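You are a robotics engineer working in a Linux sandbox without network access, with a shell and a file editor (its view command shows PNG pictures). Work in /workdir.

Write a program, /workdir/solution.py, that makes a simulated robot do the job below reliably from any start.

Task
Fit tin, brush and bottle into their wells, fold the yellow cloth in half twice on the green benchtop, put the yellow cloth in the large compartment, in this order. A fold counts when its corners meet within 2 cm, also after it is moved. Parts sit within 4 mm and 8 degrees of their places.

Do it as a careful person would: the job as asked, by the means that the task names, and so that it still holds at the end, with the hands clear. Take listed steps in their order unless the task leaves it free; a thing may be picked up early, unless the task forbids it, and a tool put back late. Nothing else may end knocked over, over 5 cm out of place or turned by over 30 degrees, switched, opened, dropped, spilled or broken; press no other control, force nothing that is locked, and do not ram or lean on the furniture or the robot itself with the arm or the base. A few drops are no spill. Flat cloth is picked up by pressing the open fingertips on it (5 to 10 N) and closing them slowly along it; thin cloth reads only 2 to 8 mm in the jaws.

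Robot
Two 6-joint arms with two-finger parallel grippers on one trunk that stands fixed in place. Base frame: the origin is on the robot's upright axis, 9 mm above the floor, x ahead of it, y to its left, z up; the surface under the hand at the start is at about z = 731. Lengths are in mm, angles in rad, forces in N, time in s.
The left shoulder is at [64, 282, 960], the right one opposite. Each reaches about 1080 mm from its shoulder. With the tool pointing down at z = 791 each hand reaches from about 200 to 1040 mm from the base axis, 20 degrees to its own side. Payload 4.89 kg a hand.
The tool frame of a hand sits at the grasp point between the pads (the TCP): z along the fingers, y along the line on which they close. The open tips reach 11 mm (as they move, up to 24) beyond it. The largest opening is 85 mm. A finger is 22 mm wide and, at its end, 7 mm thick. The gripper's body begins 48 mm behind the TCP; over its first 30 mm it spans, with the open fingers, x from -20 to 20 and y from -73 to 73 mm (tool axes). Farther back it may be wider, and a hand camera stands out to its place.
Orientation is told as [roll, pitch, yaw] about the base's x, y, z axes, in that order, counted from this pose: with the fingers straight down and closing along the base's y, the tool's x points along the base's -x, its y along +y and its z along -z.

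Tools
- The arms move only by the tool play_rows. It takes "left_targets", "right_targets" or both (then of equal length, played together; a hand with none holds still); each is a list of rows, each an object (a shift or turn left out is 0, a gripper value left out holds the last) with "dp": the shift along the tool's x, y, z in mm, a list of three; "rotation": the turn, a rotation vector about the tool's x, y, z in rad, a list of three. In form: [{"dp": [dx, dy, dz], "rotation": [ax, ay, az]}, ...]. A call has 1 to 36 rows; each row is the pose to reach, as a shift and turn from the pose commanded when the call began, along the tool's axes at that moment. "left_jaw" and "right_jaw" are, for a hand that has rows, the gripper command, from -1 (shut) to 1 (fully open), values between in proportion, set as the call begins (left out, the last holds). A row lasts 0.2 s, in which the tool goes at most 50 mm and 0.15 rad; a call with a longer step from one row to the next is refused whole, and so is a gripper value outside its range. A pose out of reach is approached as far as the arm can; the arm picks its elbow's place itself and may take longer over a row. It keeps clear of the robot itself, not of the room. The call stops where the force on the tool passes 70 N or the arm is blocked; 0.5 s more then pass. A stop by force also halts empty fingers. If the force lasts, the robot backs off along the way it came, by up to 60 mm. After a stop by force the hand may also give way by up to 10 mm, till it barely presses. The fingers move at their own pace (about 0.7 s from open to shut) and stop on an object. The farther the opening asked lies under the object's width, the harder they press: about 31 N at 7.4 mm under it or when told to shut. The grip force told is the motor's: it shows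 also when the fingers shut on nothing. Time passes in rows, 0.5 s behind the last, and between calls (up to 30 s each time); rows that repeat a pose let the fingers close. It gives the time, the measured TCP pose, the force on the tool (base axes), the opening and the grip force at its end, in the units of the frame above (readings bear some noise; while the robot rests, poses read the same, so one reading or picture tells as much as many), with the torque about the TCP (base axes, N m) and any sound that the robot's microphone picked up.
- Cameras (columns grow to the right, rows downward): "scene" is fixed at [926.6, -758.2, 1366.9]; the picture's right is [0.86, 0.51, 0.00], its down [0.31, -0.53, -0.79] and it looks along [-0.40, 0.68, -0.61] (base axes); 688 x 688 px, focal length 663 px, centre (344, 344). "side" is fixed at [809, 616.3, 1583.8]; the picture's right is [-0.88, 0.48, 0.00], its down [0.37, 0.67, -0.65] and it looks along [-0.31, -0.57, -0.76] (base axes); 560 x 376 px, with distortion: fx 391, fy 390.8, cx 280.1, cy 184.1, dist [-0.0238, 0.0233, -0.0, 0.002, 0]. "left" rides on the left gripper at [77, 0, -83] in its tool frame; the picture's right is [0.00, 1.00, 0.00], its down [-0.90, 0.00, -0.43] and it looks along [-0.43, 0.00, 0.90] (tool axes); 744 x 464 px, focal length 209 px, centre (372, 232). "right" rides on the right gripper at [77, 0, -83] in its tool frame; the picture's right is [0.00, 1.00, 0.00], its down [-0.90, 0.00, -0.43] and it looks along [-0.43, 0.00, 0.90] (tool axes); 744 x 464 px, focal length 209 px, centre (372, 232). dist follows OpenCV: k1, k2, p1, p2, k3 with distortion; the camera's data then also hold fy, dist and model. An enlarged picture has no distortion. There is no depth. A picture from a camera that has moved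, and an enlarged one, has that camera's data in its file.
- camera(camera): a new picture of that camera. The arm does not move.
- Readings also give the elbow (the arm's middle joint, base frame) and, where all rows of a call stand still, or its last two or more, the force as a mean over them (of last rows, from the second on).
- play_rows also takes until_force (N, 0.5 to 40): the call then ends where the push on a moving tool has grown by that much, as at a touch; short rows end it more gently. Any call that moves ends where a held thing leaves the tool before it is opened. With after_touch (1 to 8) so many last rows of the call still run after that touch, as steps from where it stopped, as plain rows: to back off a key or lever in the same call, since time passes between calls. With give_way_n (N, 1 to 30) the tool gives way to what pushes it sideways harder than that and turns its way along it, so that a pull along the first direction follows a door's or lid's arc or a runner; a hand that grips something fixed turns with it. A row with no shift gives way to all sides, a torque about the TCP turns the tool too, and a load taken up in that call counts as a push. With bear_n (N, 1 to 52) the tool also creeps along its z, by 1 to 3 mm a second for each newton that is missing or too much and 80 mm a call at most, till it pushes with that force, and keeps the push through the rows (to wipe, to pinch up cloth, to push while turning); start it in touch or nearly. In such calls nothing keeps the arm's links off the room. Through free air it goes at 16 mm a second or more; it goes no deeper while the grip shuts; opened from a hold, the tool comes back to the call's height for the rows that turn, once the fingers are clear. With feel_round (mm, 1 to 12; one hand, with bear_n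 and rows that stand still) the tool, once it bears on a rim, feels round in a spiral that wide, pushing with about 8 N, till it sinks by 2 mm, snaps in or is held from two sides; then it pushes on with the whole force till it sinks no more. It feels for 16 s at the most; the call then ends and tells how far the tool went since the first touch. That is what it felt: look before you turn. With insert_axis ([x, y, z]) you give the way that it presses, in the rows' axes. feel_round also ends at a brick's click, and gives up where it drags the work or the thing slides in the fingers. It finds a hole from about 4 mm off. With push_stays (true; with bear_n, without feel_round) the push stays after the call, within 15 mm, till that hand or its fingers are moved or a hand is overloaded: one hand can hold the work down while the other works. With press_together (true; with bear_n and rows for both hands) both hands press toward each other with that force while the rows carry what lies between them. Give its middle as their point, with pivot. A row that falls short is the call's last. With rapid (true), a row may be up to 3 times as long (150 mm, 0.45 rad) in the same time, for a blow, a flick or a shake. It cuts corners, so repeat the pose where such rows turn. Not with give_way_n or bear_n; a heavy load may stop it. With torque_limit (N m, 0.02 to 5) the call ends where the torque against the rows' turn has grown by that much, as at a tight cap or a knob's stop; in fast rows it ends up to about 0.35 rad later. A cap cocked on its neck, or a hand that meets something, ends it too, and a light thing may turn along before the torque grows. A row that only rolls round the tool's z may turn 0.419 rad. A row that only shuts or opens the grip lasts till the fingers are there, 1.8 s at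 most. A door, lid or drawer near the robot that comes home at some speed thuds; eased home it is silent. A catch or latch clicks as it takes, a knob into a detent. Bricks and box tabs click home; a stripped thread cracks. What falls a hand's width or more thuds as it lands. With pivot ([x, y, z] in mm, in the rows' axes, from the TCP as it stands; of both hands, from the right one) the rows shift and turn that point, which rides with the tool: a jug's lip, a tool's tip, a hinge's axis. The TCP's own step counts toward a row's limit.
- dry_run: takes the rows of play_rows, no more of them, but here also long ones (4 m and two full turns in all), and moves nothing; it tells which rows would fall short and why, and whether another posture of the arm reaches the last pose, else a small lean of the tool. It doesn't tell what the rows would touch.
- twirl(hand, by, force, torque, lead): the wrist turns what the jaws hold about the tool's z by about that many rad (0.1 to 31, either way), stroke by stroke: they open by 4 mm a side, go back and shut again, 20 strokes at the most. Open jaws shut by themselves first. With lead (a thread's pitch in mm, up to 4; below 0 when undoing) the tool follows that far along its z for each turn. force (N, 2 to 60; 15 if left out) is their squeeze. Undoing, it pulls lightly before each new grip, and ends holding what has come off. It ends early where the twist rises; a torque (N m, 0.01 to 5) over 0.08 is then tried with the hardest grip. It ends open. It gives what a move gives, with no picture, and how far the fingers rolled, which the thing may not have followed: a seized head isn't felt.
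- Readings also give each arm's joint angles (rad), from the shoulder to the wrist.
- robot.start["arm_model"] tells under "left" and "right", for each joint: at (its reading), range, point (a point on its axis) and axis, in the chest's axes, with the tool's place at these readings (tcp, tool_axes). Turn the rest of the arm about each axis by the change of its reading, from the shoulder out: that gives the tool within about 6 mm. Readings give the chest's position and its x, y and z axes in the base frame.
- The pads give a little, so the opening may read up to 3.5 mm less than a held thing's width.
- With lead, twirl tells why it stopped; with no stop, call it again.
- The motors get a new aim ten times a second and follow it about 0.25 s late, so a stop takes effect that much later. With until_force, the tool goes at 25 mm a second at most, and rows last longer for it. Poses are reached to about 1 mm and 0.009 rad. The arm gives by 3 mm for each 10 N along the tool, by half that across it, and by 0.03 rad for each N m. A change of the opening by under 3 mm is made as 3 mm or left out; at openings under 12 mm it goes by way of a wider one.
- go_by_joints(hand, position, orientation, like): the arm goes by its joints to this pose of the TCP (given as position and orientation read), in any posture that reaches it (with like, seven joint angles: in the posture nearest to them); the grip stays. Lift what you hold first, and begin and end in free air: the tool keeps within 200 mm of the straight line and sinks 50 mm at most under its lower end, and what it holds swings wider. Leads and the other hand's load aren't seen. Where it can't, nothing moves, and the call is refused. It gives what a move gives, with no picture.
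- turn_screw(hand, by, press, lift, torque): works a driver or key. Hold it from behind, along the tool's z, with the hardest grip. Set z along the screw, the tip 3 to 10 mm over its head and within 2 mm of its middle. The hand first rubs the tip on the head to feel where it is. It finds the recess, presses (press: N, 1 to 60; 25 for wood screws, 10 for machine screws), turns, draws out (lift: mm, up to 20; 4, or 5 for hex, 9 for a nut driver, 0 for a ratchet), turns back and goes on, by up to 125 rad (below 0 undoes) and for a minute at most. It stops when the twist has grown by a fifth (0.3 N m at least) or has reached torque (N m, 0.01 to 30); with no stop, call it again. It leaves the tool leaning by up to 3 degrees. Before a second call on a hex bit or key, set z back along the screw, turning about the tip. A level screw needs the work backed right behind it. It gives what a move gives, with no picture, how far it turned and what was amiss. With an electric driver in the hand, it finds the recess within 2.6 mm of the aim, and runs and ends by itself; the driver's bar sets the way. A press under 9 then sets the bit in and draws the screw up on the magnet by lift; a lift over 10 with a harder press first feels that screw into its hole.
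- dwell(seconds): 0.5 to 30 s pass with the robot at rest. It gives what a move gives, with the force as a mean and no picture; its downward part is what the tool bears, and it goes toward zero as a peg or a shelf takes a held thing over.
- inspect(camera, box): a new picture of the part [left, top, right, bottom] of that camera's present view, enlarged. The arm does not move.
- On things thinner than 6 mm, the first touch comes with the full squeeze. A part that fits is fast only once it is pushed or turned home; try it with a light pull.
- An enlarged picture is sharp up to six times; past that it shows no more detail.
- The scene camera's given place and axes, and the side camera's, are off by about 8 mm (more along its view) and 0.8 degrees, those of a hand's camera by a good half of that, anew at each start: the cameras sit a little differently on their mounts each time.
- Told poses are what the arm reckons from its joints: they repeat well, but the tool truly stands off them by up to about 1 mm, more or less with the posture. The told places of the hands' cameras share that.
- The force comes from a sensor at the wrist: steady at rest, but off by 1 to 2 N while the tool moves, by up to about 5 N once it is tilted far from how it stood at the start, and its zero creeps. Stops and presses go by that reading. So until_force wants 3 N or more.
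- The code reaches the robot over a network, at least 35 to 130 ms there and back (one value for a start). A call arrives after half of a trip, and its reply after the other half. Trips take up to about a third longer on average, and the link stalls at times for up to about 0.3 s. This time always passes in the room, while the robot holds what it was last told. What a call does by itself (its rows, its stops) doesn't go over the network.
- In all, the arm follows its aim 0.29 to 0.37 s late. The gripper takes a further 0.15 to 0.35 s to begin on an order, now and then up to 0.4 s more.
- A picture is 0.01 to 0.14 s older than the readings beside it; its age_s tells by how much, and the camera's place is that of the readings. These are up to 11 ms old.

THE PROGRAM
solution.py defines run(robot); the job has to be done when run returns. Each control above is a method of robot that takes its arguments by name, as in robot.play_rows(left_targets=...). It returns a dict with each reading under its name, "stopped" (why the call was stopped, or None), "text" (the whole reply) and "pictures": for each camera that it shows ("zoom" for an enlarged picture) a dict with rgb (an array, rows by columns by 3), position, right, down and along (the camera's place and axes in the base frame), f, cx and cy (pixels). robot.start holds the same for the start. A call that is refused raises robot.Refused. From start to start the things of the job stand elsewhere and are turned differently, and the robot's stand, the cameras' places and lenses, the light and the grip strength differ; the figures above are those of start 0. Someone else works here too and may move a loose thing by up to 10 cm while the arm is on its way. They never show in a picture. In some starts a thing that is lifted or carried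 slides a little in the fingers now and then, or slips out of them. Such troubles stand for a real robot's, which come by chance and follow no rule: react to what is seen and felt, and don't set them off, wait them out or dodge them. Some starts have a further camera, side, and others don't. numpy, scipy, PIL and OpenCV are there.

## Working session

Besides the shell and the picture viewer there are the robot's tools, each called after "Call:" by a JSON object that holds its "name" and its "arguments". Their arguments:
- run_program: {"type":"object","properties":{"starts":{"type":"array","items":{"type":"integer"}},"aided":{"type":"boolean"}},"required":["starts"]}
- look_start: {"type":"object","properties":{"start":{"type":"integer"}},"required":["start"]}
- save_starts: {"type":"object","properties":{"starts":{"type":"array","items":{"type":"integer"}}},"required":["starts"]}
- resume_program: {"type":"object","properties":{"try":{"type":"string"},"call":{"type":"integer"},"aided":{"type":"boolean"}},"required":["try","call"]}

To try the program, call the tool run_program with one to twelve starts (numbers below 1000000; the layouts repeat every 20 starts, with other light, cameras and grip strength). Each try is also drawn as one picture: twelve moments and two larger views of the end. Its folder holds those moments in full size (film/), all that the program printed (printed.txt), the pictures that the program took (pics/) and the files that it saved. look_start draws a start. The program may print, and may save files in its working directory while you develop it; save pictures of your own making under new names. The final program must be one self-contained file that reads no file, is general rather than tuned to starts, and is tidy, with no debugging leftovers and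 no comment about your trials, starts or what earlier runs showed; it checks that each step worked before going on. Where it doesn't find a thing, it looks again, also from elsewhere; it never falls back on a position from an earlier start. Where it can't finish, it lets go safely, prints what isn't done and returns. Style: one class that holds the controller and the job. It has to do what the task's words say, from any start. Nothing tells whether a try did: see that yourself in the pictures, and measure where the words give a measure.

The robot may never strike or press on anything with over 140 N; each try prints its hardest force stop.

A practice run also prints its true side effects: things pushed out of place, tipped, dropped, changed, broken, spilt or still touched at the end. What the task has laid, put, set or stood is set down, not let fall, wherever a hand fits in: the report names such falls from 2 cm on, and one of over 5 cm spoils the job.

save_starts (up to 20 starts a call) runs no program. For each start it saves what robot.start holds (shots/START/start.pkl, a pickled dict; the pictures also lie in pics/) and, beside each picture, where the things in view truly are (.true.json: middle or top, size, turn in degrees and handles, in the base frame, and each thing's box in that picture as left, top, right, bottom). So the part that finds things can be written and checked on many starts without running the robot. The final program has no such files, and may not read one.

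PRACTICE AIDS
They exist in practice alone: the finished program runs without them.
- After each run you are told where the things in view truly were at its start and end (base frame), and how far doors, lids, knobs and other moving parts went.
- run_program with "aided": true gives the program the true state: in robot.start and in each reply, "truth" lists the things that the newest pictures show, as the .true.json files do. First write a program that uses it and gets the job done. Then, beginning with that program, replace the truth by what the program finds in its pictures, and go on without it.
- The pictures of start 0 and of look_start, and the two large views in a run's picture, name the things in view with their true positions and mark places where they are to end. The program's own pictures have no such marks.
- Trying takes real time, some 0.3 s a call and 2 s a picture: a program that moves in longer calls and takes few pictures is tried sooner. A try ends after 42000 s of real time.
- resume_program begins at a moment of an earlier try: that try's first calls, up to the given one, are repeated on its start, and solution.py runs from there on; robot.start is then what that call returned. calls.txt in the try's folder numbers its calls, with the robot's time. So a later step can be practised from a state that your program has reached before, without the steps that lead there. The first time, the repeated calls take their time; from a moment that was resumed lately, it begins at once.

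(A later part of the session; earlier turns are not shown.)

```bash
cd /workdir && ls && wc -l src/* && cat build.sh mk.sh && cat src/00_head* src/10_motion*
```

```text
__pycache__
a1.py
a10.py
a11.py
a2.py
a3.py
a4.py
a5.py
a6.py
a7.py
a8.py
a9.py
b1.py
b2.py
b3.pk
b3.py
b4.py
b5.py
b6.py
b7.py
b8.py
b9.py
build.sh
c1.py
c2.py
c3.py
c4.py
c5.py
core.py
crop.py
d1.py
dev.py
ed.py
exp
lg.sh
looks.sh
mk.sh
mont.py
names.py
pics
runs
sh.sh
shots
solution.py
src
src_old_047
src_old_053
src_old_060
start0
t1.py
util.py
view
  176 src/00_head.py
  151 src/10_motion.py
  147 src/20_camera.py
  134 src/30_survey.py
  325 src/40_parts.py
  292 src/50_spread.py
  184 src/60_fold.py
   50 src/90_job.py
 1459 total
#!/bin/bash
# usage: build.sh [experiment.py [mark.pk ...]]
cd /workdir; cat src/*.py > core.py
if [ -z "$1" ]; then cp core.py solution.py; exit; fi
cat core.py dev.py > solution.py
if [ -n "$2" ]; then python3 -c "
import sys,zlib,base64
print('BLOB =', repr(base64.b64encode(zlib.compress(open(sys.argv[1],'rb').read())).decode()))" $2 >> solution.py; fi
cat $1 >> solution.py; python3 -m py_compile solution.py
#!/bin/bash
# usage: mk.sh X [mark.pk]
cd /workdir; cat exp/z0.py exp/$1.py > exp/_.py; ./build.sh exp/_.py $2
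mkdir -p /tmp/000_start0 && cd /tmp/000_start0 && python3 -c "import runpy;runpy.run_path('/workdir/solution.py');print('import ok')"
"""Packs a boot-care box: tin, brush and bottle go into their wells, then the yellow cloth is
spread, folded in half twice and laid into the large compartment.

Lengths are in mm, angles in rad. A hand's pose is [x, y, z, yaw, lean_x, lean_y]: the fingers
point down, leaning toward the horizontal vector `lean` by its length. A place on the bench is
[x, y, angle].
"""
import cv2
import numpy as np
from scipy import ndimage
from scipy.optimize import least_squares
from scipy.spatial.transform import Rotation

HANDS = ("left", "right")
SIDE = {"left": 1.0, "right": -1.0}
OTHER = {"left": "right", "right": "left"}
OPEN = 85.0
BENCH_AREA = ((700.0, 0.0), (450.0, 900.0))  # middle and half size of the area in which things are looked for

# The box, measured from the middle of its insert: first toward the insert's outer long side,
# then along the insert toward the tin's well.
INSERT_HALF = (40.0, 103.0)
INSERT_HEIGHT, FLOOR_HEIGHT = 28.0, 4.0
BOX_MIDDLE, BOX_HALF = (-103.0, 0.0), (146.0, 106.0)
COMPARTMENT_MIDDLE, COMPARTMENT_HALF = (-143.0, 0.0), 102.0
WELL_DEPTH = 10.0

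# half: half length and half width of the outline seen from above, which lies at `outline_z`;
# width: across the jaws; tips: height of the fingertips over the part's foot while it is held.
PARTS = {
    "tin": dict(half=(28.0, 28.0), outline_z=21.5, height=25.0, width=56.0, tips=13.5,
                well=68.0, well_half=(29.0, 29.0)),
    "brush": dict(half=(40.0, 17.0), outline_z=22.0, height=28.0, width=34.0, tips=13.0,
                  well=-12.0, well_half=(18.0, 41.0)),
    "bottle": dict(half=(10.0, 10.0), outline_z=61.5, height=66.0, width=30.0, tips=18.0,
                   well=-81.0, well_half=(16.0, 16.0)),
}
# The same for parts that have fallen over, with the quarter turns that set them upright.
FALLEN = {
    "tin": dict(outline_z=23.0, height=25.0, width=56.0, tips=6.0, turns=2),
    "brush": dict(outline_z=32.0, height=34.0, width=80.0, tips=6.0, turns=1),
    "bottle": dict(outline_z=22.0, height=30.0, width=30.0, tips=6.0, turns=1),
}
CARRYING_HEIGHT = 18.0

HEAP_HEIGHT = 85.0
CLOTH_SIDE = 305.0
LAYING_LEAN = 0.7
PINCH_GAP, PINCH_DEPTH = 44.0, 32.0
MOST_SHORTFALL = 13.5  # how far a layer may end from the rim near corners that are to meet

# The cloth's corners are counted near right, far right, far left, near left. Pairs hold a value for
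# each of the two carried corners. insets: how far along its hem it is pinched; tilts: the pinch's
# tilt; thinnest: the least opening at which all its layers are held; splays: leans that may keep
# the hands apart; stretch: how far each hand draws the hem taut; beyond, low: the fingertips' last
# place; widest: the folded cloth's width beyond which a layer must overhang another.
FOLDS = (dict(carried=[2, 1], targets=[3, 0], open_corners=[3, 0], insets=(14.0, 14.0), tilts=(0.03, 0.03),
              thinnest=(1.0, 1.0), splays=(0.0,), stretch=3.0, beyond=1.0, low=11.0, widest=159.5),
         dict(carried=[1, 0], targets=[2, 3], open_corners=[3], insets=(25.0, 15.0), tilts=(0.03, 0.06),
              thinnest=(1.0, 2.55), splays=(0.3, 0.4, 0.5, 0.6), stretch=1.5, beyond=2.0, low=16.0, widest=165.0))

# The fingertips' way around the crease, ahead and up, in lengths of the flap.
FOLDING_ARC = ((-0.94, 0.2), (-0.4, 0.74), (0.0, 0.98), (0.45, 0.8), (0.8, 0.41), (0.93, 0.21), (1.0, 0.0))

# The closed corner's way around the compartment's middle: ahead, aside, height and turn. The cloth
# trails along the near wall and is then swung square.
STOWING_WAY = ((-45, 230, 55, -1.5), (-48, 120, 62, -1.5), (-45, -68, 62, -1.4), (10, -72, 50, -1.0),
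               (56, -62, 30, -0.75), (70, -70, 14, -0.75))


def vec(*values):
    return np.array(values, float)


def norm(v):
    return np.linalg.norm(v, axis=-1)


def unit(v):
    return np.asarray(v, float) / np.maximum(norm(v), 1e-9)[..., None]


def heading(angle):
    return vec(np.cos(angle), np.sin(angle))


def bearing(v):
    return np.arctan2(v[1], v[0])


def wrap(angle, period=2 * np.pi):
    return (angle + period / 2) % period - period / 2


def turned(points, angle):
    return np.asarray(points, float) @ np.array([heading(angle), heading(angle + np.pi / 2)])


def placed(points, place):
    return turned(points, place[2]) + place[:2]


def rectangle(half):
    return np.array([(-1, -1), (1, -1), (1, 1), (-1, 1)]) * np.asarray(half, float)


def pose(xy, z, yaw=0.0, lean=(0.0, 0.0)):
    return vec(xy[0], xy[1], z, yaw, lean[0], lean[1])


def at_height(q, z):
    return pose(q, z, q[3], q[4:])


def drawn_back(q, distance):
    """The pose moved against the direction in which its fingers point."""
    return q - np.append(distance * tool_axes(q)[:, 2], np.zeros(3))


def tool_axes(q):
    turn = Rotation.from_rotvec([q[5], -q[4], 0]) * Rotation.from_rotvec([0, 0, q[3]])
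    return turn.as_matrix() @ np.diag([-1.0, 1.0, -1.0])


def tip_length(opening):
    """How far the fingertips reach beyond the grasp point at this opening."""
    return np.interp(opening, [0, 20, 40, 60, 85], [23.8, 24.1, 22.3, 18.8, 10.8])


def contour(points):
    return np.ascontiguousarray(points, np.float32)


def extent(points):
    """The middle, the short side and the long side of the smallest rectangle around the points."""
    corners = np.float64(cv2.boxPoints(cv2.minAreaRect(contour(points))))
    return corners.mean(axis=0), *sorted((corners[1] - corners[0], corners[2] - corners[1]), key=norm)


def area_around(points, margin):
    return (points.max(axis=0) + points.min(axis=0)) / 2, np.ptp(points, axis=0) / 2 + margin


def resampled(polygon, step):
    """Evenly spaced points along a closed polygon, counter-clockwise."""
    if cv2.contourArea(contour(polygon), oriented=True) < 0:
        polygon = polygon[::-1]
    ring = np.vstack([polygon, polygon[:1]])
    along = np.append(0, np.cumsum(norm(np.diff(ring, axis=0))))
    marks = np.arange(0, along[-1] - step / 2, step)
    return np.column_stack([np.interp(marks, along, coordinate) for coordinate in ring.T])


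def depth_inside(polygon, point):
    """Distance of a point from a polygon's rim, negative outside."""
    return cv2.pointPolygonTest(contour(polygon), (float(point[0]), float(point[1])), True)


class BootCareJob:
    """The controller and the job. A step that cannot be finished raises RuntimeError."""

    def __init__(self, robot):
        self.robot = robot
        self.reading = robot.start
        self.asked = dict.fromkeys(HANDS, OPEN)
        self.mount = {hand: np.zeros(6) for hand in HANDS}
        self.bench_z = 740.0
        self.bench = None
        self.box = None
        self.places = {}
        self.seated = []
        self.heap = None
        self.stage = None
        self.let_go_at = [vec(0, 0)]
        self.stowed = False

    # ------------------------------------------------------------------ arms

    def where(self, hand):
        """The measured pose; its yaw is counted along the wrist's own range of turn."""
        turn = Rotation.from_euler("xyz", self.reading[hand + "_orientation"]).as_matrix()
        lean = unit(-turn[:2, 2]) * np.arccos(np.clip(turn[2, 2], -1, 1))
        ahead = Rotation.from_rotvec([-lean[1], lean[0], 0]).apply(turn[:, 0])
        joints = self.reading[hand + "_joint angles"]
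        rough = SIDE[hand] * (joints[6] - joints[0])
        position = self.reading[hand + "_position"]
        return pose(position, position[2], rough + wrap(bearing(ahead) - rough), lean)

    def opening(self, hand):
        return self.reading[hand + "_width"]

    def arm_base(self, hand):
        return vec(*self.robot.start["arm_model"][hand]["point"][0][:2])

    def arm_bearing(self, hand, xy):
        """The direction in which the arm stretches when its wrist stands over xy."""
        away = xy[:2] - self.arm_base(hand)
        return bearing(away) + SIDE[hand] * np.arcsin(134 / max(norm(away), 135))

    def spare_reach(self, hand, q):
        """How much farther the arm could stretch or fold at this pose."""
        along = tool_axes(q)[:, 2]
        wrist = q[:3] - 242 * along
        angle = self.arm_bearing(hand, wrist)
        wrist = wrist - 100 * unit(np.cross([*heading(angle + np.pi / 2), 0], -along))
        out = (wrist[:2] - self.arm_base(hand)) @ heading(angle)
        stretch = np.hypot(out, wrist[2] - 960)
        return min(805 - stretch, stretch - 220, out - 80)

    def handier(self, xy):
        return max(HANDS, key=lambda hand: self.spare_reach(hand, self.tip_pose(xy, 0, 0)))

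    def easy_yaw(self, hand, xy, yaw, period=np.pi):
        """Of the yaws that equal `yaw` up to `period`, the one that twists the wrist least."""
        straight = self.arm_bearing(hand, xy)
        return straight + wrap(yaw - straight, period)

    def rows_for(self, hand, path):
        start, rows, turn = self.where(hand), [], np.zeros(3)
        axes = tool_axes(start)
        for q in path:
            short = Rotation.from_matrix(axes.T @ tool_axes(q)).as_rotvec()
            turn = min(short, short - 2 * np.pi * unit(short), key=lambda way: norm(way - turn))
            rows.append(dict(dp=(axes.T @ (q[:3] - start[:3])).tolist(), rotation=turn.tolist()))
        return rows

    def play(self, paths, jaws=None, **options):
        """Plays lists of poses, one pose a row; tells whether all of them ran."""
        self.asked.update(jaws or {})
        for first in range(0, max(max(map(len, paths.values())) - 1, 1), 35):
            call = {hand + "_targets": self.rows_for(hand, path[first:first + 36]) for hand, path in paths.items()}
            for hand, opening in (jaws or {}).items():
                call[hand + "_jaw"] = float(np.clip(2 * opening / OPEN - 1, -1, 1))
            try:
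                self.reading = self.robot.play_rows(**call, **options)
            except self.robot.Refused:  # the arm fell short of the rows before these
                return False
            if self.reading["stopped"]:
                return False
        return True

    def paths_through(self, goals, step, turn_step=0.13):
        """For each hand the poses, at most `step` apart, that lead through its goals in step with the other."""
        ways = np.array([np.vstack([self.where(hand), goal]) for hand, goal in goals.items()]).swapaxes(0, 1)
        rows = []
        for start, end in zip(ways, ways[1:]):
            change = end - start
            turn = abs(change[:, 3]) + norm(change[:, 4:])
            count = int(np.ceil(max(norm(change[:, :3]).max() / step, turn.max() / turn_step, 1)))
            rows += [start + change * (i + 1) / count for i in range(count)]
        return {hand: [row[i] for row in rows] for i, hand in enumerate(goals)}

    def move(self, goals, step=40.0, jaws=None, rest=0, **options):
        paths = self.paths_through(goals, step)
        return self.play({hand: path + path[-1:] * rest for hand, path in paths.items()}, jaws, **options)

    def can_move(self, goals):
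        """Whether the arms get through these poses without meeting a limit or each other."""
        paths = self.paths_through(goals, 120, 0.4)
        reply = self.robot.dry_run(**{hand + "_targets": self.rows_for(hand, path[:36]) for hand, path in paths.items()})
        return "fall short" not in reply["text"]

    def fingertips(self, hand):
        return drawn_back(self.where(hand), -tip_length(0))[:3] - [0, 0, self.bench_z]

    def tip_pose(self, xy, height, yaw, lean=(0.0, 0.0)):
        """The pose at which the shut fingertips are at xy, `height` over the bench."""
        return drawn_back(pose(xy, self.bench_z + height, yaw, lean), tip_length(0))

    def reaching(self, hand, xy, height, yaw, lean=(0.0, 0.0), across=None):
        """A tip pose that leans as far as the arm needs to get there, if given only along `across`."""
        outward = unit(xy - self.arm_base(hand))
        if across is not None:
            outward = across * np.sign(across @ outward)
        straight = self.arm_bearing(hand, xy)
        yaw = straight + np.clip(yaw - straight, -2.8, 2.8)
        for more in np.arange(0, 1.0 if across is None else 0.35, 0.02):
            q = self.tip_pose(xy, height, yaw, lean + more * outward)
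            if self.spare_reach(hand, q) > 15:
                break
        return q

    def settle(self, hand, goal):
        """Goes to a pose and corrects what is left of the error."""
        for _ in range(3):
            free = self.move({hand: goal}, step=20, rest=1, until_force=8)
            error = self.where(hand) - goal
            if not free or (norm(error[:2]) < 0.35 and abs(error[3:]).max() < 0.007):
                break

    def grip(self, jaws, rows=5, **options):
        return self.play({hand: [self.where(hand)] * rows for hand in jaws}, jaws, **options)

    def touch_down(self, hand, lowest, force=4.0, step=4.0):
        """Lowers the hand until it touches something; tells whether it did."""
        return not self.move({hand: at_height(self.where(hand), lowest)}, step, until_force=force)

    def rise(self, hand, height, step=40.0):
        here = self.where(hand)
        if here[2] < self.bench_z + height - 3:
            return self.move({hand: at_height(here, self.bench_z + height)}, step)
        return True

    def rest_pose(self, hand):
        outward = SIDE[hand] * 0.7
        xy = self.arm_base(hand) + 450 * heading(outward)
        return pose(xy, self.bench_z + 280, self.arm_bearing(hand, xy))

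    def way_to(self, hand, goal):
        """Poses that lead an empty hand to a goal over everything that stands on the bench."""
        here, safe = self.where(hand), self.bench_z + 130
        if norm(goal[:2] - here[:2]) < 12:
            return [here, here, goal]
        return [at_height(here, max(here[2], safe)), at_height(goal, max(goal[2], safe)), goal]

    def withdraw(self, *hands):
        ways = {hand: self.way_to(hand, self.rest_pose(hand)) for hand in hands
                if norm((self.where(hand) - self.rest_pose(hand))[:3]) > 30}
        if ways:
            self.move(ways, step=48)

    def travel(self, hand, goal, opening=None, rest=0):
        """Takes an empty hand to a pose, once the other arm has withdrawn to its side."""
        self.withdraw(OTHER[hand])
        jaws = None if opening is None else {hand: opening}
        return self.move({hand: self.way_to(hand, goal)}, step=48, jaws=jaws, rest=rest)
```

```bash
cd /workdir && cat src/50_spread* src/90_job*
```

```text
    # ------------------------------------------------------ spreading the cloth

    def choose_stage(self):
        """The place for the spread cloth: on the bench, clear of the box and in reach of both hands."""
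        angle, half = wrap(bearing(extent(self.bench)[2]) - np.pi / 2, np.pi), CLOTH_SIDE / 2

        def merit(stage):
            square = placed(rectangle((half, half)), stage)
            on_bench = min(depth_inside(self.bench, corner) for corner in square)
            off_box = -max(depth_inside(square, point) for point in resampled(self.box_outline(), 20))
            reach = min(self.spare_reach(hand, self.tip_pose(placed((ahead, SIDE[hand] * 130), stage), 0, 0, lean))
                        for hand in HANDS for ahead, lean in ((half, (0, 0)), (-half, LAYING_LEAN * heading(angle))))
            return 3 * min(on_bench - 30, 0) + min(2 * (off_box - 100), 0.1 * (100 - off_box)) + min(reach, 60)

        places = [vec(*turned((x, y), angle), angle) for x in range(400, 760, 10) for y in range(-200, 300, 20)]
        self.stage = max(places, key=merit)

    def stage_corners(self):
        return placed(rectangle((CLOTH_SIDE / 2, CLOTH_SIDE / 2)), self.stage)

    def spot_cloth(self, view, area=BENCH_AREA, cell=2.0, share=0.5):
        """The cloth's outline in a view."""
        patches = self.cloth_patches(*self.plan_view(view, *area, self.bench_z + 3, cell), share)
        if not patches:
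            return None
        return resampled(ndimage.gaussian_filter1d(resampled(patches[0], 1.0), 1.5, axis=0, mode="wrap"), 2.0)

    def see_cloth(self, expected):
        """The cloth's outline from above, and that view; `expected` holds points around which it should lie."""
        for _ in range(6):
            middle, short, long = extent(expected)
            hand, period = self.handier(middle), np.pi if norm(long) > norm(short) + 60 else np.pi / 2
            self.travel(hand, self.vantage(hand, middle, np.clip(norm(short) + 170, 330, 500),
                                           self.easy_yaw(hand, middle, bearing(short), period)), OPEN, rest=2)
            view = self.look(hand)
            expected = outline = self.spot_cloth(view)
            if outline is None:
                expected = self.search("the cloth", self.spot_cloth)
                continue
            pixels = self.project(view, outline, self.bench_z) / view["centre"]
            if pixels.min() > 0.03 and pixels[:, 0].max() < 1.97 and pixels[:, 1].max() < 1.02:
                view = self.look(hand, outline + 30 * unit(outline - outline.mean(axis=0)), self.bench_z)
                sharper = self.spot_cloth(view, area_around(outline, 25), 1.0, share=0.2)
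                return outline if sharper is None else sharper, view
        raise RuntimeError("the cloth could not be seen whole")

    @staticmethod
    def bends(outline, reach):
        """How far the outline turns left at each point, and its outward direction, over `reach` points."""
        ahead, behind = unit(np.roll(outline, -reach, axis=0) - outline), unit(outline - np.roll(outline, reach, axis=0))
        return wrap(bearing(ahead.T) - bearing(behind.T)), unit(turned(ahead + behind, -np.pi / 2))

    def cloth_tips(self, outline):
        """The outline's points that could be corners: index and how much each looks like a true one."""
        fine, middle, wide = (self.bends(outline, reach)[0] for reach in (5, 12, 22))
        sharpness = fine + middle
        peaks = (sharpness == ndimage.maximum_filter1d(sharpness, 25, mode="wrap")) & (middle > 0.6)
        likeness = -abs(middle - 1.6) - 0.6 * abs(wide - 1.6) - 1.5 * np.maximum(1.3 - fine, 0)
        return [(index, likeness[index]) for index in np.flatnonzero(peaks)]

    def hold_pairs(self, outline):
        """Pairs of outline points to lift the cloth by, those first that look like the ends of one hem."""
        tips, pairs, count = self.cloth_tips(outline), [], len(outline)
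        notches = np.maximum(-self.bends(outline, 6)[0] - 0.15, 0) / 6
        for first, first_likeness in tips:
            for second, second_likeness in tips:
                between = np.arange(first, first + (second - first) % count) % count
                length = 2.0 * len(between)
                hem = np.interp(length - CLOTH_SIDE, [-150, -40, -8, 15, 70], [-1.5, -0.6, 0, 0, -1.5])
                hem = max(hem - notches[between].sum(), -2)
                repeated = all(norm(outline[[first, second]] - spot).min() < 60 for spot in self.let_go_at)
                if 140 < norm(outline[first] - outline[second]) < CLOTH_SIDE + 40:
                    pairs.append((first_likeness + second_likeness + hem - 0.7 * repeated, first, second))
        return [list(pair[1:]) for pair in sorted(pairs, reverse=True)]

    def wall_distance(self, xy):
        """How far a point is from the box's walls and its insert."""
        return min(abs(depth_inside(self.box_outline(), xy)), -depth_inside(self.insert_top(), xy))

    def pinch_pose(self, hand, point, outward, inset, away_from=None):
        """The pose whose jaws close across the cloth's rim at a point, or None if the hand cannot work there."""
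        xy, across = point - inset * outward, turned(outward, np.pi / 2)
        yaw = self.easy_yaw(hand, xy, bearing(across))
        if away_from is not None and norm(away_from - xy) < 230 and heading(yaw) @ unit(away_from - xy) < -0.2:
            yaw = self.easy_yaw(hand, xy, yaw + np.pi, 2 * np.pi)
        q = self.reaching(hand, xy, 0, yaw, across=across)
        clear = self.wall_distance(xy) > 45 and depth_inside(self.bench, xy) > 15
        return q if clear and self.spare_reach(hand, q) > 10 and abs(q[3] - yaw) < 0.01 else None

    def approaches(self, grips):
        return {hand: self.way_to(hand, drawn_back(q, 100)) + [drawn_back(q, 35)] for hand, q in grips.items()}

    def press_on(self, grips, gap, force):
        """Sets the fingertips down at these poses and presses them on the cloth."""
        self.withdraw(*(hand for hand in HANDS if hand not in grips and not self.has_cloth(hand)))
        self.move(self.approaches(grips), jaws=dict.fromkeys(grips, gap))
        self.move({hand: drawn_back(q, 6) for hand, q in grips.items()}, step=5, until_force=5)
        self.grip(dict.fromkeys(grips, gap), rows=6, bear_n=force)

    def pinch(self, grips, gap, inward=None, force=7):
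        """Presses the open fingertips on the cloth and shuts them. With `inward`, they first push it that
        way by as much as the shutting draws it back. Gives the hands that hold it."""
        self.press_on(grips, gap, force)
        if inward is not None:
            self.move({hand: self.where(hand) + pose(inward * gap / 2, 0) for hand in grips}, step=5, rest=1, bear_n=force)
        if not self.grip(dict.fromkeys(grips, 0), rows=7, bear_n=force):
            self.grip(dict.fromkeys(grips, 0), bear_n=force)
        return [hand for hand in grips if self.has_cloth(hand)]

    def has_cloth(self, hand, thinnest=1.0):
        return self.asked[hand] == 0 and thinnest < self.opening(hand) < 30

    def draw_off(self, hands):
        clear = {hand: drawn_back(self.where(hand), 50) for hand in hands}
        self.move({hand: [q, at_height(q, max(q[2], self.bench_z + 130))] for hand, q in clear.items()}, step=17)

    def release(self, hands):
        """Opens the jaws a little and draws the fingers off the cloth."""
        self.grip(dict.fromkeys(hands, 24))
        self.draw_off(hands)

    def trail(self, hand, start, end, height):
        """Draws the cloth in one hand from over start down to end, and lets go."""
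        yaw = self.where(hand)[3]
        self.move({hand: [self.reaching(hand, self.fingertips(hand)[:2], height, yaw),
                          self.reaching(hand, start, height, yaw), self.reaching(hand, end, 14, yaw)]}, step=25)
        self.release([hand])

    def lay_out(self):
        """Lifts the cloth by two corners, draws it taut, and lays it on the stage. Tells whether it was laid."""
        splay = np.pi / 4
        half, start = CLOTH_SIDE / 2, {hand: self.fingertips(hand)[:2] for hand in HANDS}
        swing = wrap(self.stage[2] + np.pi / 2 - bearing(start["left"] - start["right"]))
        yaws = {hand: self.where(hand)[3] + swing for hand in HANDS}

        def holding(hand, width, ahead, height, laid=0.0, last_lean=0.0):
            yaw = yaws[hand] + wrap(self.stage[2] + np.pi / 2 - yaws[hand], np.pi) - SIDE[hand] * laid * splay
            lean = (1 - laid) * vec(0, -SIDE[hand] * splay) + laid * last_lean * heading(-SIDE[hand] * splay)
            return self.reaching(hand, placed((ahead, SIDE[hand] * width / 2), self.stage), height, yaw,
                                 turned(lean, self.stage[2]))

        slack = max(norm(start["left"] - start["right"]) - 10, 150)
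        if self.move({hand: [self.reaching(hand, start[hand], 130, self.where(hand)[3]),
                             holding(hand, slack, half + 25, 335)] for hand in HANDS}, step=25, rest=2):
            self.move({hand: holding(hand, CLOTH_SIDE + 50, half + 25, 335) for hand in HANDS}, step=5, until_force=3)
        taut = norm(self.fingertips("left") - self.fingertips("right"))
        if taut > CLOTH_SIDE + 40 or not all(map(self.has_cloth, HANDS)):
            return False
        stops = ((half + 20, 305, 0), (half - 45, 225, 0.1), (55 - half, 40, 0.9), (25 - half, 15, 1))
        for lean in LAYING_LEAN * vec(1, 0.85, 0.7, 0.45, 0):
            paths = {hand: [holding(hand, taut - 8, *stop, lean) for stop in stops] for hand in HANDS}
            if self.can_move({hand: path + [drawn_back(path[-1], 50)] for hand, path in paths.items()}):
                break
        if not self.move(paths, step=25):
            return False
        self.let_go_at = [self.fingertips(hand)[:2] for hand in HANDS]
        self.release(HANDS)
        return True

    def lift_and_lay(self, points, outwards):
        """Takes the cloth at two points of its rim and lays it out. Tells whether the hands got there."""
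        self.withdraw(*HANDS)
        for order in (1, -1):
            leftward = heading(self.stage[2] + np.pi / 2)
            chosen = dict(zip(HANDS, np.argsort(-points @ leftward)[::order]))
            grips = {hand: self.pinch_pose(hand, points[i], outwards[i], 14, points[1 - i]) for hand, i in chosen.items()}
            if (unit(points[chosen["left"]] - points[chosen["right"]]) @ leftward > -0.35
                    and all(q is not None for q in grips.values()) and self.can_move(self.approaches(grips))):
                break
        else:
            return False
        self.let_go_at = points
        if len(self.pinch(grips, 44)) < 2:
            self.release(HANDS)
        elif not self.lay_out():
            holding = [hand for hand in HANDS if self.has_cloth(hand)][:1]
            self.release([hand for hand in HANDS if hand not in holding])
            for hand in holding:
                self.withdraw(OTHER[hand])
                self.trail(hand, placed((0, -SIDE[hand] * 160), self.stage), placed((0, SIDE[hand] * 200), self.stage), 380)
        return True

    def loosen(self, outline):
        """One attempt at opening up the crumpled cloth. Gives points around which it lies afterwards."""
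        outward, pairs = self.bends(outline, 14)[1], self.hold_pairs(outline)
        for pair in pairs[:1] if norm(outline.mean(axis=0) - self.stage[:2]) > 140 else pairs[:6]:
            if self.lift_and_lay(outline[pair], outward[pair]):
                return self.stage_corners()
        return self.fetch(outline, pairs[0] if pairs else range(0, len(outline), 10))

    def fetch(self, outline, choices):
        """Drags the cloth onto the stage by the chosen point that leads the way."""
        outward, middle = self.bends(outline, 14)[1], outline.mean(axis=0)
        way = unit(self.stage[:2] - middle)
        for index in sorted(choices, key=lambda i: -outline[i] @ way) + list(np.argsort(-outline @ way)[::8]):
            for hand in sorted(HANDS, key=lambda h: norm(self.arm_base(h) - outline[index])):
                grip = self.pinch_pose(hand, outline[index], outward[index], 14)
                if grip is not None:
                    end = self.stage[:2] + 130 * way
                    if self.pinch({hand: grip}, 44):
                        self.trail(hand, end - 30 * way, end, 25)
                        return outline + 0.6 * (end - outline[index])
                    self.release([hand])
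                    return outline
        raise RuntimeError("the cloth lies out of reach")

    def cloth_corners(self, outline):
        """The corners (near right, far right, far left, near left) of the quadrilateral whose sides fit
        the outline, and how far the outline strays from it at the most."""
        corners = np.float64(cv2.boxPoints(cv2.minAreaRect(contour(outline))))
        corners = corners[np.argsort(wrap(bearing((corners - corners.mean(axis=0)).T) - self.stage[2]))]
        for _ in range(2):
            normals, offsets = [], []
            for start, end in zip(corners, np.roll(corners, -1, axis=0)):
                along, across = turned(outline - start, -bearing(end - start)).T
                on_side = (abs(along / norm(end - start) - 0.5) < 0.42) & (abs(across) < 45)
                if on_side.sum() < 10:
                    return corners, np.inf
                dx, dy, x, y = cv2.fitLine(contour(outline[on_side]), cv2.DIST_HUBER, 0, 0.01, 0.01)[:, 0]
                normals.append((-dy, dx))
                offsets.append(dx * y - dy * x)
            corners = np.array([np.linalg.lstsq([normals[i - 1], normals[i]], [offsets[i - 1], offsets[i]], rcond=None)[0]
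                                for i in range(4)])
        strays = [abs(depth_inside(corners, point)) for point in outline]
        return corners, max(strays + [abs(depth_inside(outline, corner)) for corner in corners])

    def iron(self, strokes):
        """Flattens curled hems. A stroke is a start and a direction: one fingertip pins the cloth at
        the start while the opening jaws push the other along."""
        grips = {}
        for hand, (start, outward) in strokes.items():
            across = turned(outward, np.pi / 2)
            grips[hand] = self.reaching(hand, start, 0, self.easy_yaw(hand, start, bearing(across)), 0.03 * outward, across)
        if len(grips) > 1 and not self.can_move(self.approaches(grips)):
            for hand in grips:
                self.iron({hand: strokes[hand]})
            return
        self.press_on(grips, 0, force=10)
        for opening in range(10, 71, 10):
            sink = min(tip_length(opening) - tip_length(opening - 10), 0)
            self.move({hand: self.where(hand) + pose(5 * outward, sink) for hand, (_, outward) in strokes.items()},
                      jaws=dict.fromkeys(grips, opening), rest=1, bear_n=10)
        self.move({hand: [self.where(hand) + pose(-2 * outward, 8), self.where(hand) + pose(-12 * outward, 26)]
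                   for hand, (_, outward) in strokes.items()}, step=8, jaws=dict.fromkeys(grips, 52), rest=1)
        self.draw_off(grips)

    def on_stage(self, corners):
        return (norm(corners - self.stage_corners()).max() < 85
                and all(self.wall_distance(corner) > 45 and depth_inside(self.bench, corner) > 0 for corner in corners))

    def spread(self, expected):
        """Works the cloth until it lies flat on the stage. Gives its corners, or None if it would not."""
        ironed, leeway = np.full(4, np.inf), 0.0
        for _ in range(16):
            outline = self.see_cloth(expected)[0]
            if self.ground(outline.mean(axis=0)) > 0:
                return None
            corners, stray = self.cloth_corners(outline)
            square = stray < 60 and abs(norm(corners - np.roll(corners, 1, axis=0)) - CLOTH_SIDE - 4).max() < 16
            bluntness = np.array([-depth_inside(outline, corner) for corner in corners])
            tips = outline[[norm(outline - corner).argmin() for corner in corners]]
            diagonals = unit(corners - corners.mean(axis=0))
            if square and self.on_stage(corners):
                if stray < 12 + leeway and bluntness.max() < (6 if np.isinf(ironed[0]) else 8 + leeway):
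                    return corners
                curled = np.flatnonzero((bluntness > 6) & (bluntness < ironed - 3))
                for i in curled:
                    outward = unit(unit(corners[i] - tips[i]) + diagonals[i])
                    self.iron({self.handier(corners[i]): (corners[i] - max(60, 2 * bluntness[i] + 18) * outward, outward)})
                if len(curled):
                    expected, ironed = corners, bluntness
                    continue
                leeway += 2.0
            expected, ironed = self.stage_corners(), np.full(4, np.inf)
            if not (square and self.lift_and_lay(tips[1:3], diagonals[1:3])):
                expected = self.loosen(outline)
        return None

    def shake_out(self):
        """Lifts the cloth by its top layer, so that it falls open, and trails it across the stage."""
        for _ in range(4):
            outline = self.see_cloth(self.stage_corners())[0]
            middle, corners = outline.mean(axis=0), self.cloth_corners(outline)[0]
            spots = np.vstack([middle + share * (outline[::8] - middle) for share in (0.2, 0.4, 0.6, 0.8)])
            spot = max(spots, key=lambda xy: min(self.wall_distance(xy) - 15, depth_inside(outline, xy), 35)
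                       - 0.02 * norm(xy - corners[3]))
            hand = self.handier(spot)
            yaw = self.easy_yaw(hand, spot, self.box[2] + np.pi / 4)
            if self.wall_distance(spot) > 38 and self.pinch({hand: self.reaching(hand, spot, self.ground(spot), yaw)}, 50):
                self.trail(hand, placed((0, -SIDE[hand] * 120), self.stage), placed((0, SIDE[hand] * 180), self.stage), 400)
                return
            self.release([hand])

    # ------------------------------------------------------------------- job

    def pack_cloth(self):
        """Folds and stows the cloth; one whose corners do not meet is opened and folded afresh."""
        self.choose_stage()
        for attempt in range(12):
            leeway = np.clip(attempt - 3, 0, 3)
            corners = self.fold_twice(self.stage_corners() if attempt else self.heap, leeway)
            if corners is not None:
                self.measure_box()
                self.stowed = self.stow(corners, leeway)
                if self.stowed:
                    return
            self.shake_out()
        raise RuntimeError("the cloth's corners would not meet")

    def pack_parts(self):
        """Fits the parts that are not in their wells, in their order."""
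        self.seated = [name for name in self.seated if self.sits_in_well(name)]
        for name in PARTS:
            if name not in self.seated:
                self.fit_into_well(name)

    def clear_hands(self):
        """Sets down whatever is still held and takes both hands off the bench."""
        for hand in HANDS:
            if self.asked[hand] == 0 and self.opening(hand) > 1:
                self.touch_down(hand, self.bench_z + 25)
                self.let_go(hand)
        for hand in HANDS:
            self.withdraw(hand)

    def run(self):
        try:
            self.survey()
            self.pack_parts()
            self.pack_parts()  # a later part may have jolted an earlier one
            self.pack_cloth()
            self.pack_parts()
        except (RuntimeError, self.robot.Refused) as trouble:
            undone = [f"fitting the {name} into its well" for name in PARTS if name not in self.seated]
            undone += [] if self.stowed else ["folding the cloth twice", "putting it into the large compartment"]
            print(f"Stopped, as {trouble}. Not done: {', '.join(undone)}.")
        finally:
            self.clear_hands()


def run(robot):
    BootCareJob(robot).run()
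```

```bash
cd /workdir && cat src/60_fold*
```

```text
    # ------------------------------------------------------- folding the cloth

    def fold_paths(self, fold, hands, carried, targets, splays):
        """For each hand the pinch near its corner and the arc from there to its target."""
        way = unit((targets - carried).sum(axis=0))
        across = turned(way, np.pi / 2)
        paths = {}
        for i, (hand, inward) in enumerate(zip(hands, (across, -across))):
            start = carried[i] + fold["insets"][i] * inward + PINCH_DEPTH * way
            end = targets[i] + fold["insets"][i] * inward + (fold["beyond"] - PINCH_DEPTH) * way
            yaw = self.easy_yaw(hand, start + CLOTH_SIDE / 3 * way, bearing(inward), 2 * np.pi)
            lean, flap, crease = splays[i] * inward, (end - start) / 2, (start + end) / 2 - fold["stretch"] * inward
            paths[hand] = [self.reaching(hand, start - PINCH_GAP / 2 * way, 0, yaw, lean + fold["tilts"][i] * way, across)]
            paths[hand] += [self.reaching(hand, crease + ahead * flap, max(up * norm(flap), fold["low"]), yaw, lean)
                            for ahead, up in FOLDING_ARC]
        return paths

    def plan_fold(self, fold, carried, targets):
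        """Paths along which the two arms get past each other, with the hands as upright as can be."""
        push = pose(40 * unit(targets[0] - carried[0]), 0)
        for splay in fold["splays"]:
            for splays in (splay * vec(0.8, 0.2), splay * vec(0.4, 0.6)):
                for hands in (HANDS, HANDS[::-1]):
                    tight = self.fold_paths(fold, hands, carried, targets + 3 * unit(targets[::-1] - targets), splays)
                    approaches = self.approaches({hand: path[0] for hand, path in tight.items()})
                    if self.can_move({hand: approaches[hand] + path + [drawn_back(path[-1] + push, 50)]
                                      for hand, path in tight.items()}):
                        return self.fold_paths(fold, hands, carried, targets, splays)
        return None

    def pinch_hem(self, grips, way, thinnest):
        """Pinches the hem in both hands, and again where layers were missed. Tells whether both hold it."""
        missing = list(grips)
        for deeper in (0, 5, 10):
            if deeper:
                self.grip(dict.fromkeys(missing, PINCH_GAP), bear_n=7)
            self.pinch({hand: grips[hand] + pose(deeper * way, 0) for hand in missing}, PINCH_GAP, way)
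            missing = [hand for hand, least in zip(grips, thinnest) if not self.has_cloth(hand, least)]
            if not missing:
                break
        return all(map(self.has_cloth, grips))

    def corner_shift(self, hand, corner, way, outward):
        """How far the cloth's corner, whose hems face along `way` and `outward`, lies from where it was."""
        view = self.look(hand, rectangle((75, 75)) + corner, self.bench_z)
        colours, points = self.plan_view(view, corner, 75, self.bench_z + 5, 1.0)
        tints = self.tints(colours)
        cloth = ndimage.binary_opening(tints["warm"] & (tints["yellowness"] > 0.3), iterations=2)
        axes = np.array([way, outward])
        cells, shift = (points[cloth] - corner) @ axes.T, np.zeros(2)
        cells = cells[cells.max(axis=1) < 35]
        for axis in (0, 1, 0, 1):
            lanes = np.round(cells[:, 1 - axis] - shift[1 - axis])
            shift[axis] = np.median([cells[lanes == lane, axis].max(initial=-99) for lane in range(-36, -12)])
        return shift @ axes if abs(shift).max() < 32 else np.zeros(2)

    def fold_over(self, fold, corners):
        """Lays two corners of the cloth, one in each hand, on the other two. Tells whether both got
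        there; if not, it lays them back."""
        carried, targets = corners[fold["carried"]], corners[fold["targets"]]
        way = unit((targets - carried).sum(axis=0))
        self.withdraw(*HANDS)
        paths = self.plan_fold(fold, carried, targets)
        if paths is None:
            return False
        held = self.pinch_hem({hand: path[0] for hand, path in paths.items()}, way, fold["thinnest"])
        for first, last, step in ((1, 2, 6), (2, -2, 15), (-2, None, 15)):
            if held and last is None:
                for hand, target, side in zip(list(paths), targets, (-1, 1)):
                    shift = self.corner_shift(hand, target, way, turned(way, side * np.pi / 2))
                    paths[hand] = [q + pose(shift, 0) for q in paths[hand]]
            held = (held and self.move({hand: path[first:last] for hand, path in paths.items()}, step, rest=2)
                    and all(map(self.has_cloth, HANDS)))
        if not held:
            self.move({hand: path[1] for hand, path in paths.items()}, step=15)
            self.release(HANDS)
            return False
        strokes = [(self.fingertips(hand)[:2] - 18 * way, way)
                   for hand, target in zip(paths, fold["targets"]) if target in fold["open_corners"]]
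        self.grip(dict.fromkeys(HANDS, 20))
        self.move({hand: path[-1] + pose((PINCH_DEPTH + 4) * way, -4) for hand, path in paths.items()}, step=5)
        self.draw_off(HANDS)
        self.iron(dict(zip(HANDS, strokes)))
        return True

    def layer_edges(self, view, outline):
        """Points along the edges of layers that show within the cloth's outline: thin straight lines
        that stand out from its weave."""
        cell = 0.5
        colours, points = self.plan_view(view, *area_around(outline, 5), self.bench_z + 3, cell)
        depth = ndimage.distance_transform_edt(self.region(outline, points)) * cell
        shade, inside = np.log(colours[..., 0] + colours[..., 1]), np.float32(depth > 2)
        smooth = cv2.GaussianBlur(shade * inside, (0, 0), 3) / (cv2.GaussianBlur(inside, (0, 0), 3) + 1e-6)
        offsets, lines = np.dstack(np.mgrid[-20:21, -20:21]) * cell, np.zeros(depth.shape, bool)
        for angle in np.arange(0, np.pi, np.pi / 18):
            across, along = np.moveaxis(turned(offsets, angle), -1, 0)
            bell = np.exp(-(across / 0.8) ** 2 / 2 - (along / 4.0) ** 2 / 2)
            strength = np.hypot(*(cv2.filter2D(inside * (shade - smooth), -1, np.float32(bell * wave(1.6 * across)))
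                                  for wave in (np.cos, np.sin)))
            lines |= strength > 6 * np.median(strength[depth > 4])
        edges = self.blobs(lines & (depth > 4), points, least=8)
        return np.vstack([outline] + [edge for edge in edges if cv2.minEnclosingCircle(edge)[1] > 8])

    def pull(self, pin, way, distance):
        """One fingertip pins the lower layers beside the top one while the closing jaws draw that along."""
        hand, across = self.handier(pin), turned(way, np.pi / 2)
        yaw = self.easy_yaw(hand, pin, bearing(across))
        self.press_on({hand: self.reaching(hand, pin - 35 * way, 4, yaw, -0.02 * way, across)}, 70, force=6)
        steps = int(distance / 6) + 1
        for opening in np.linspace(70, 70 - distance, steps + 1)[1:]:
            self.move({hand: self.where(hand) + pose(way * distance / steps / 2, 0)}, jaws={hand: opening}, rest=2, bear_n=6)
        self.draw_off([hand])

    def judge_fold(self, fold, outline, view):
        """The folded cloth's corners; by how much it is too wide or out of shape; and, near its open
        corners, the point where a layer falls shortest of the rim."""
        corners, stray = self.cloth_corners(outline)
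        widths = norm(corners[fold["targets"]] - corners[fold["carried"]])
        width = max(widths.mean(), *(widths[np.isin(fold["targets"], fold["open_corners"])] - 1))
        edges = self.layer_edges(view, outline)
        depths = np.array([depth_inside(corners, point) for point in edges])
        near = norm(edges[:, None] - corners[fold["open_corners"]]).min(axis=1) < 60
        excess = max(2 * (width - fold["widest"]), 144 - widths.min(), stray - 17, depths.max() - 48)
        return corners, excess, edges[np.argmax(depths * near)]

    def true_up(self, fold, expected, leeway):
        """Checks a fold and draws a short top layer out. Gives the corners if they meet, else None."""
        for pulls_left in (3, 2, 1, 0):
            corners, excess, shortest = self.judge_fold(fold, *self.see_cloth(expected))
            shortfall = depth_inside(corners, shortest)
            if max(excess, shortfall - MOST_SHORTFALL) < leeway:
                return corners
            if not (pulls_left and MOST_SHORTFALL < shortfall < 35 and excess < 12):
                return None
            rim = resampled(corners, 0.5)
            way = unit(rim[norm(rim - shortest).argmin()] - shortest)
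            corner = corners[norm(corners - shortest).argmin()]
            along = unit(shortest + shortfall * way - corner)
            self.pull(corner + 27 * along - 9 * way, way, shortfall)
            expected = corners

    def fold_twice(self, expected, leeway):
        """Spreads the cloth and folds it. Gives the corners of the packet, or None if it came out badly."""
        made, corners = 0, self.spread(expected)
        for _ in range(5):
            if corners is None or made == len(FOLDS):
                return corners
            made += self.fold_over(FOLDS[made], corners)
            corners = self.true_up(FOLDS[made - 1], corners, leeway) if made else self.spread(corners)
        return None

    def draw_in(self, closed, outward):
        """Takes the folded cloth by its closed corner and draws it over the rim into the large compartment.
        Gives the place where it let go."""
        hold, middle = closed - 11 * outward, vec(*placed(COMPARTMENT_MIDDLE, self.box), self.box[2])
        yaw = self.easy_yaw("right", hold, bearing(outward), 2 * np.pi)
        way = [self.tip_pose(placed((ahead, aside), middle), height, yaw + wrap(self.box[2] + turn - yaw))
               for ahead, aside, height, turn in STOWING_WAY]
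        aside = turned(hold - middle[:2], -middle[2])[1]
        passed = sum(stop[1] > aside - 20 for stop in STOWING_WAY[:3])
        if self.pinch({"right": self.tip_pose(hold, self.ground(hold), yaw)}, 46):
            if self.move({"right": [self.tip_pose(hold, 48, yaw)] + way[passed:3]}, step=15):
                self.move({"right": way[3:]}, step=15, until_force=8)
        hold = self.fingertips("right")[:2]
        self.release(["right"])
        return hold

    def stow(self, corners, leeway):
        """Puts the folded cloth into the large compartment. Tells whether it lies there with its corners met."""
        closed, outward = corners[1], unit(corners[1] - corners[3])
        for _ in range(4):
            if self.wall_distance(closed - 11 * outward) < 32:
                break
            hold = self.draw_in(closed, outward)
            self.measure_box()
            outline, view = self.see_cloth(corners + hold - corners[1])
            reach = abs(turned(outline - self.box[:2], -self.box[2]) - COMPARTMENT_MIDDLE).max(axis=1)
            if reach.max() < COMPARTMENT_HALF + 5 and np.sum(reach > COMPARTMENT_HALF - 3) < 10:
                corners, excess, shortest = self.judge_fold(FOLDS[-1], outline, view)
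                return max(excess - 7, depth_inside(corners, shortest) - MOST_SHORTFALL - 1.5) < leeway
            closed = min((outline[i] for i, _ in self.cloth_tips(outline)), key=lambda tip: norm(tip - hold), default=hold)
            outward = unit(closed - outline.mean(axis=0))
        return False
```

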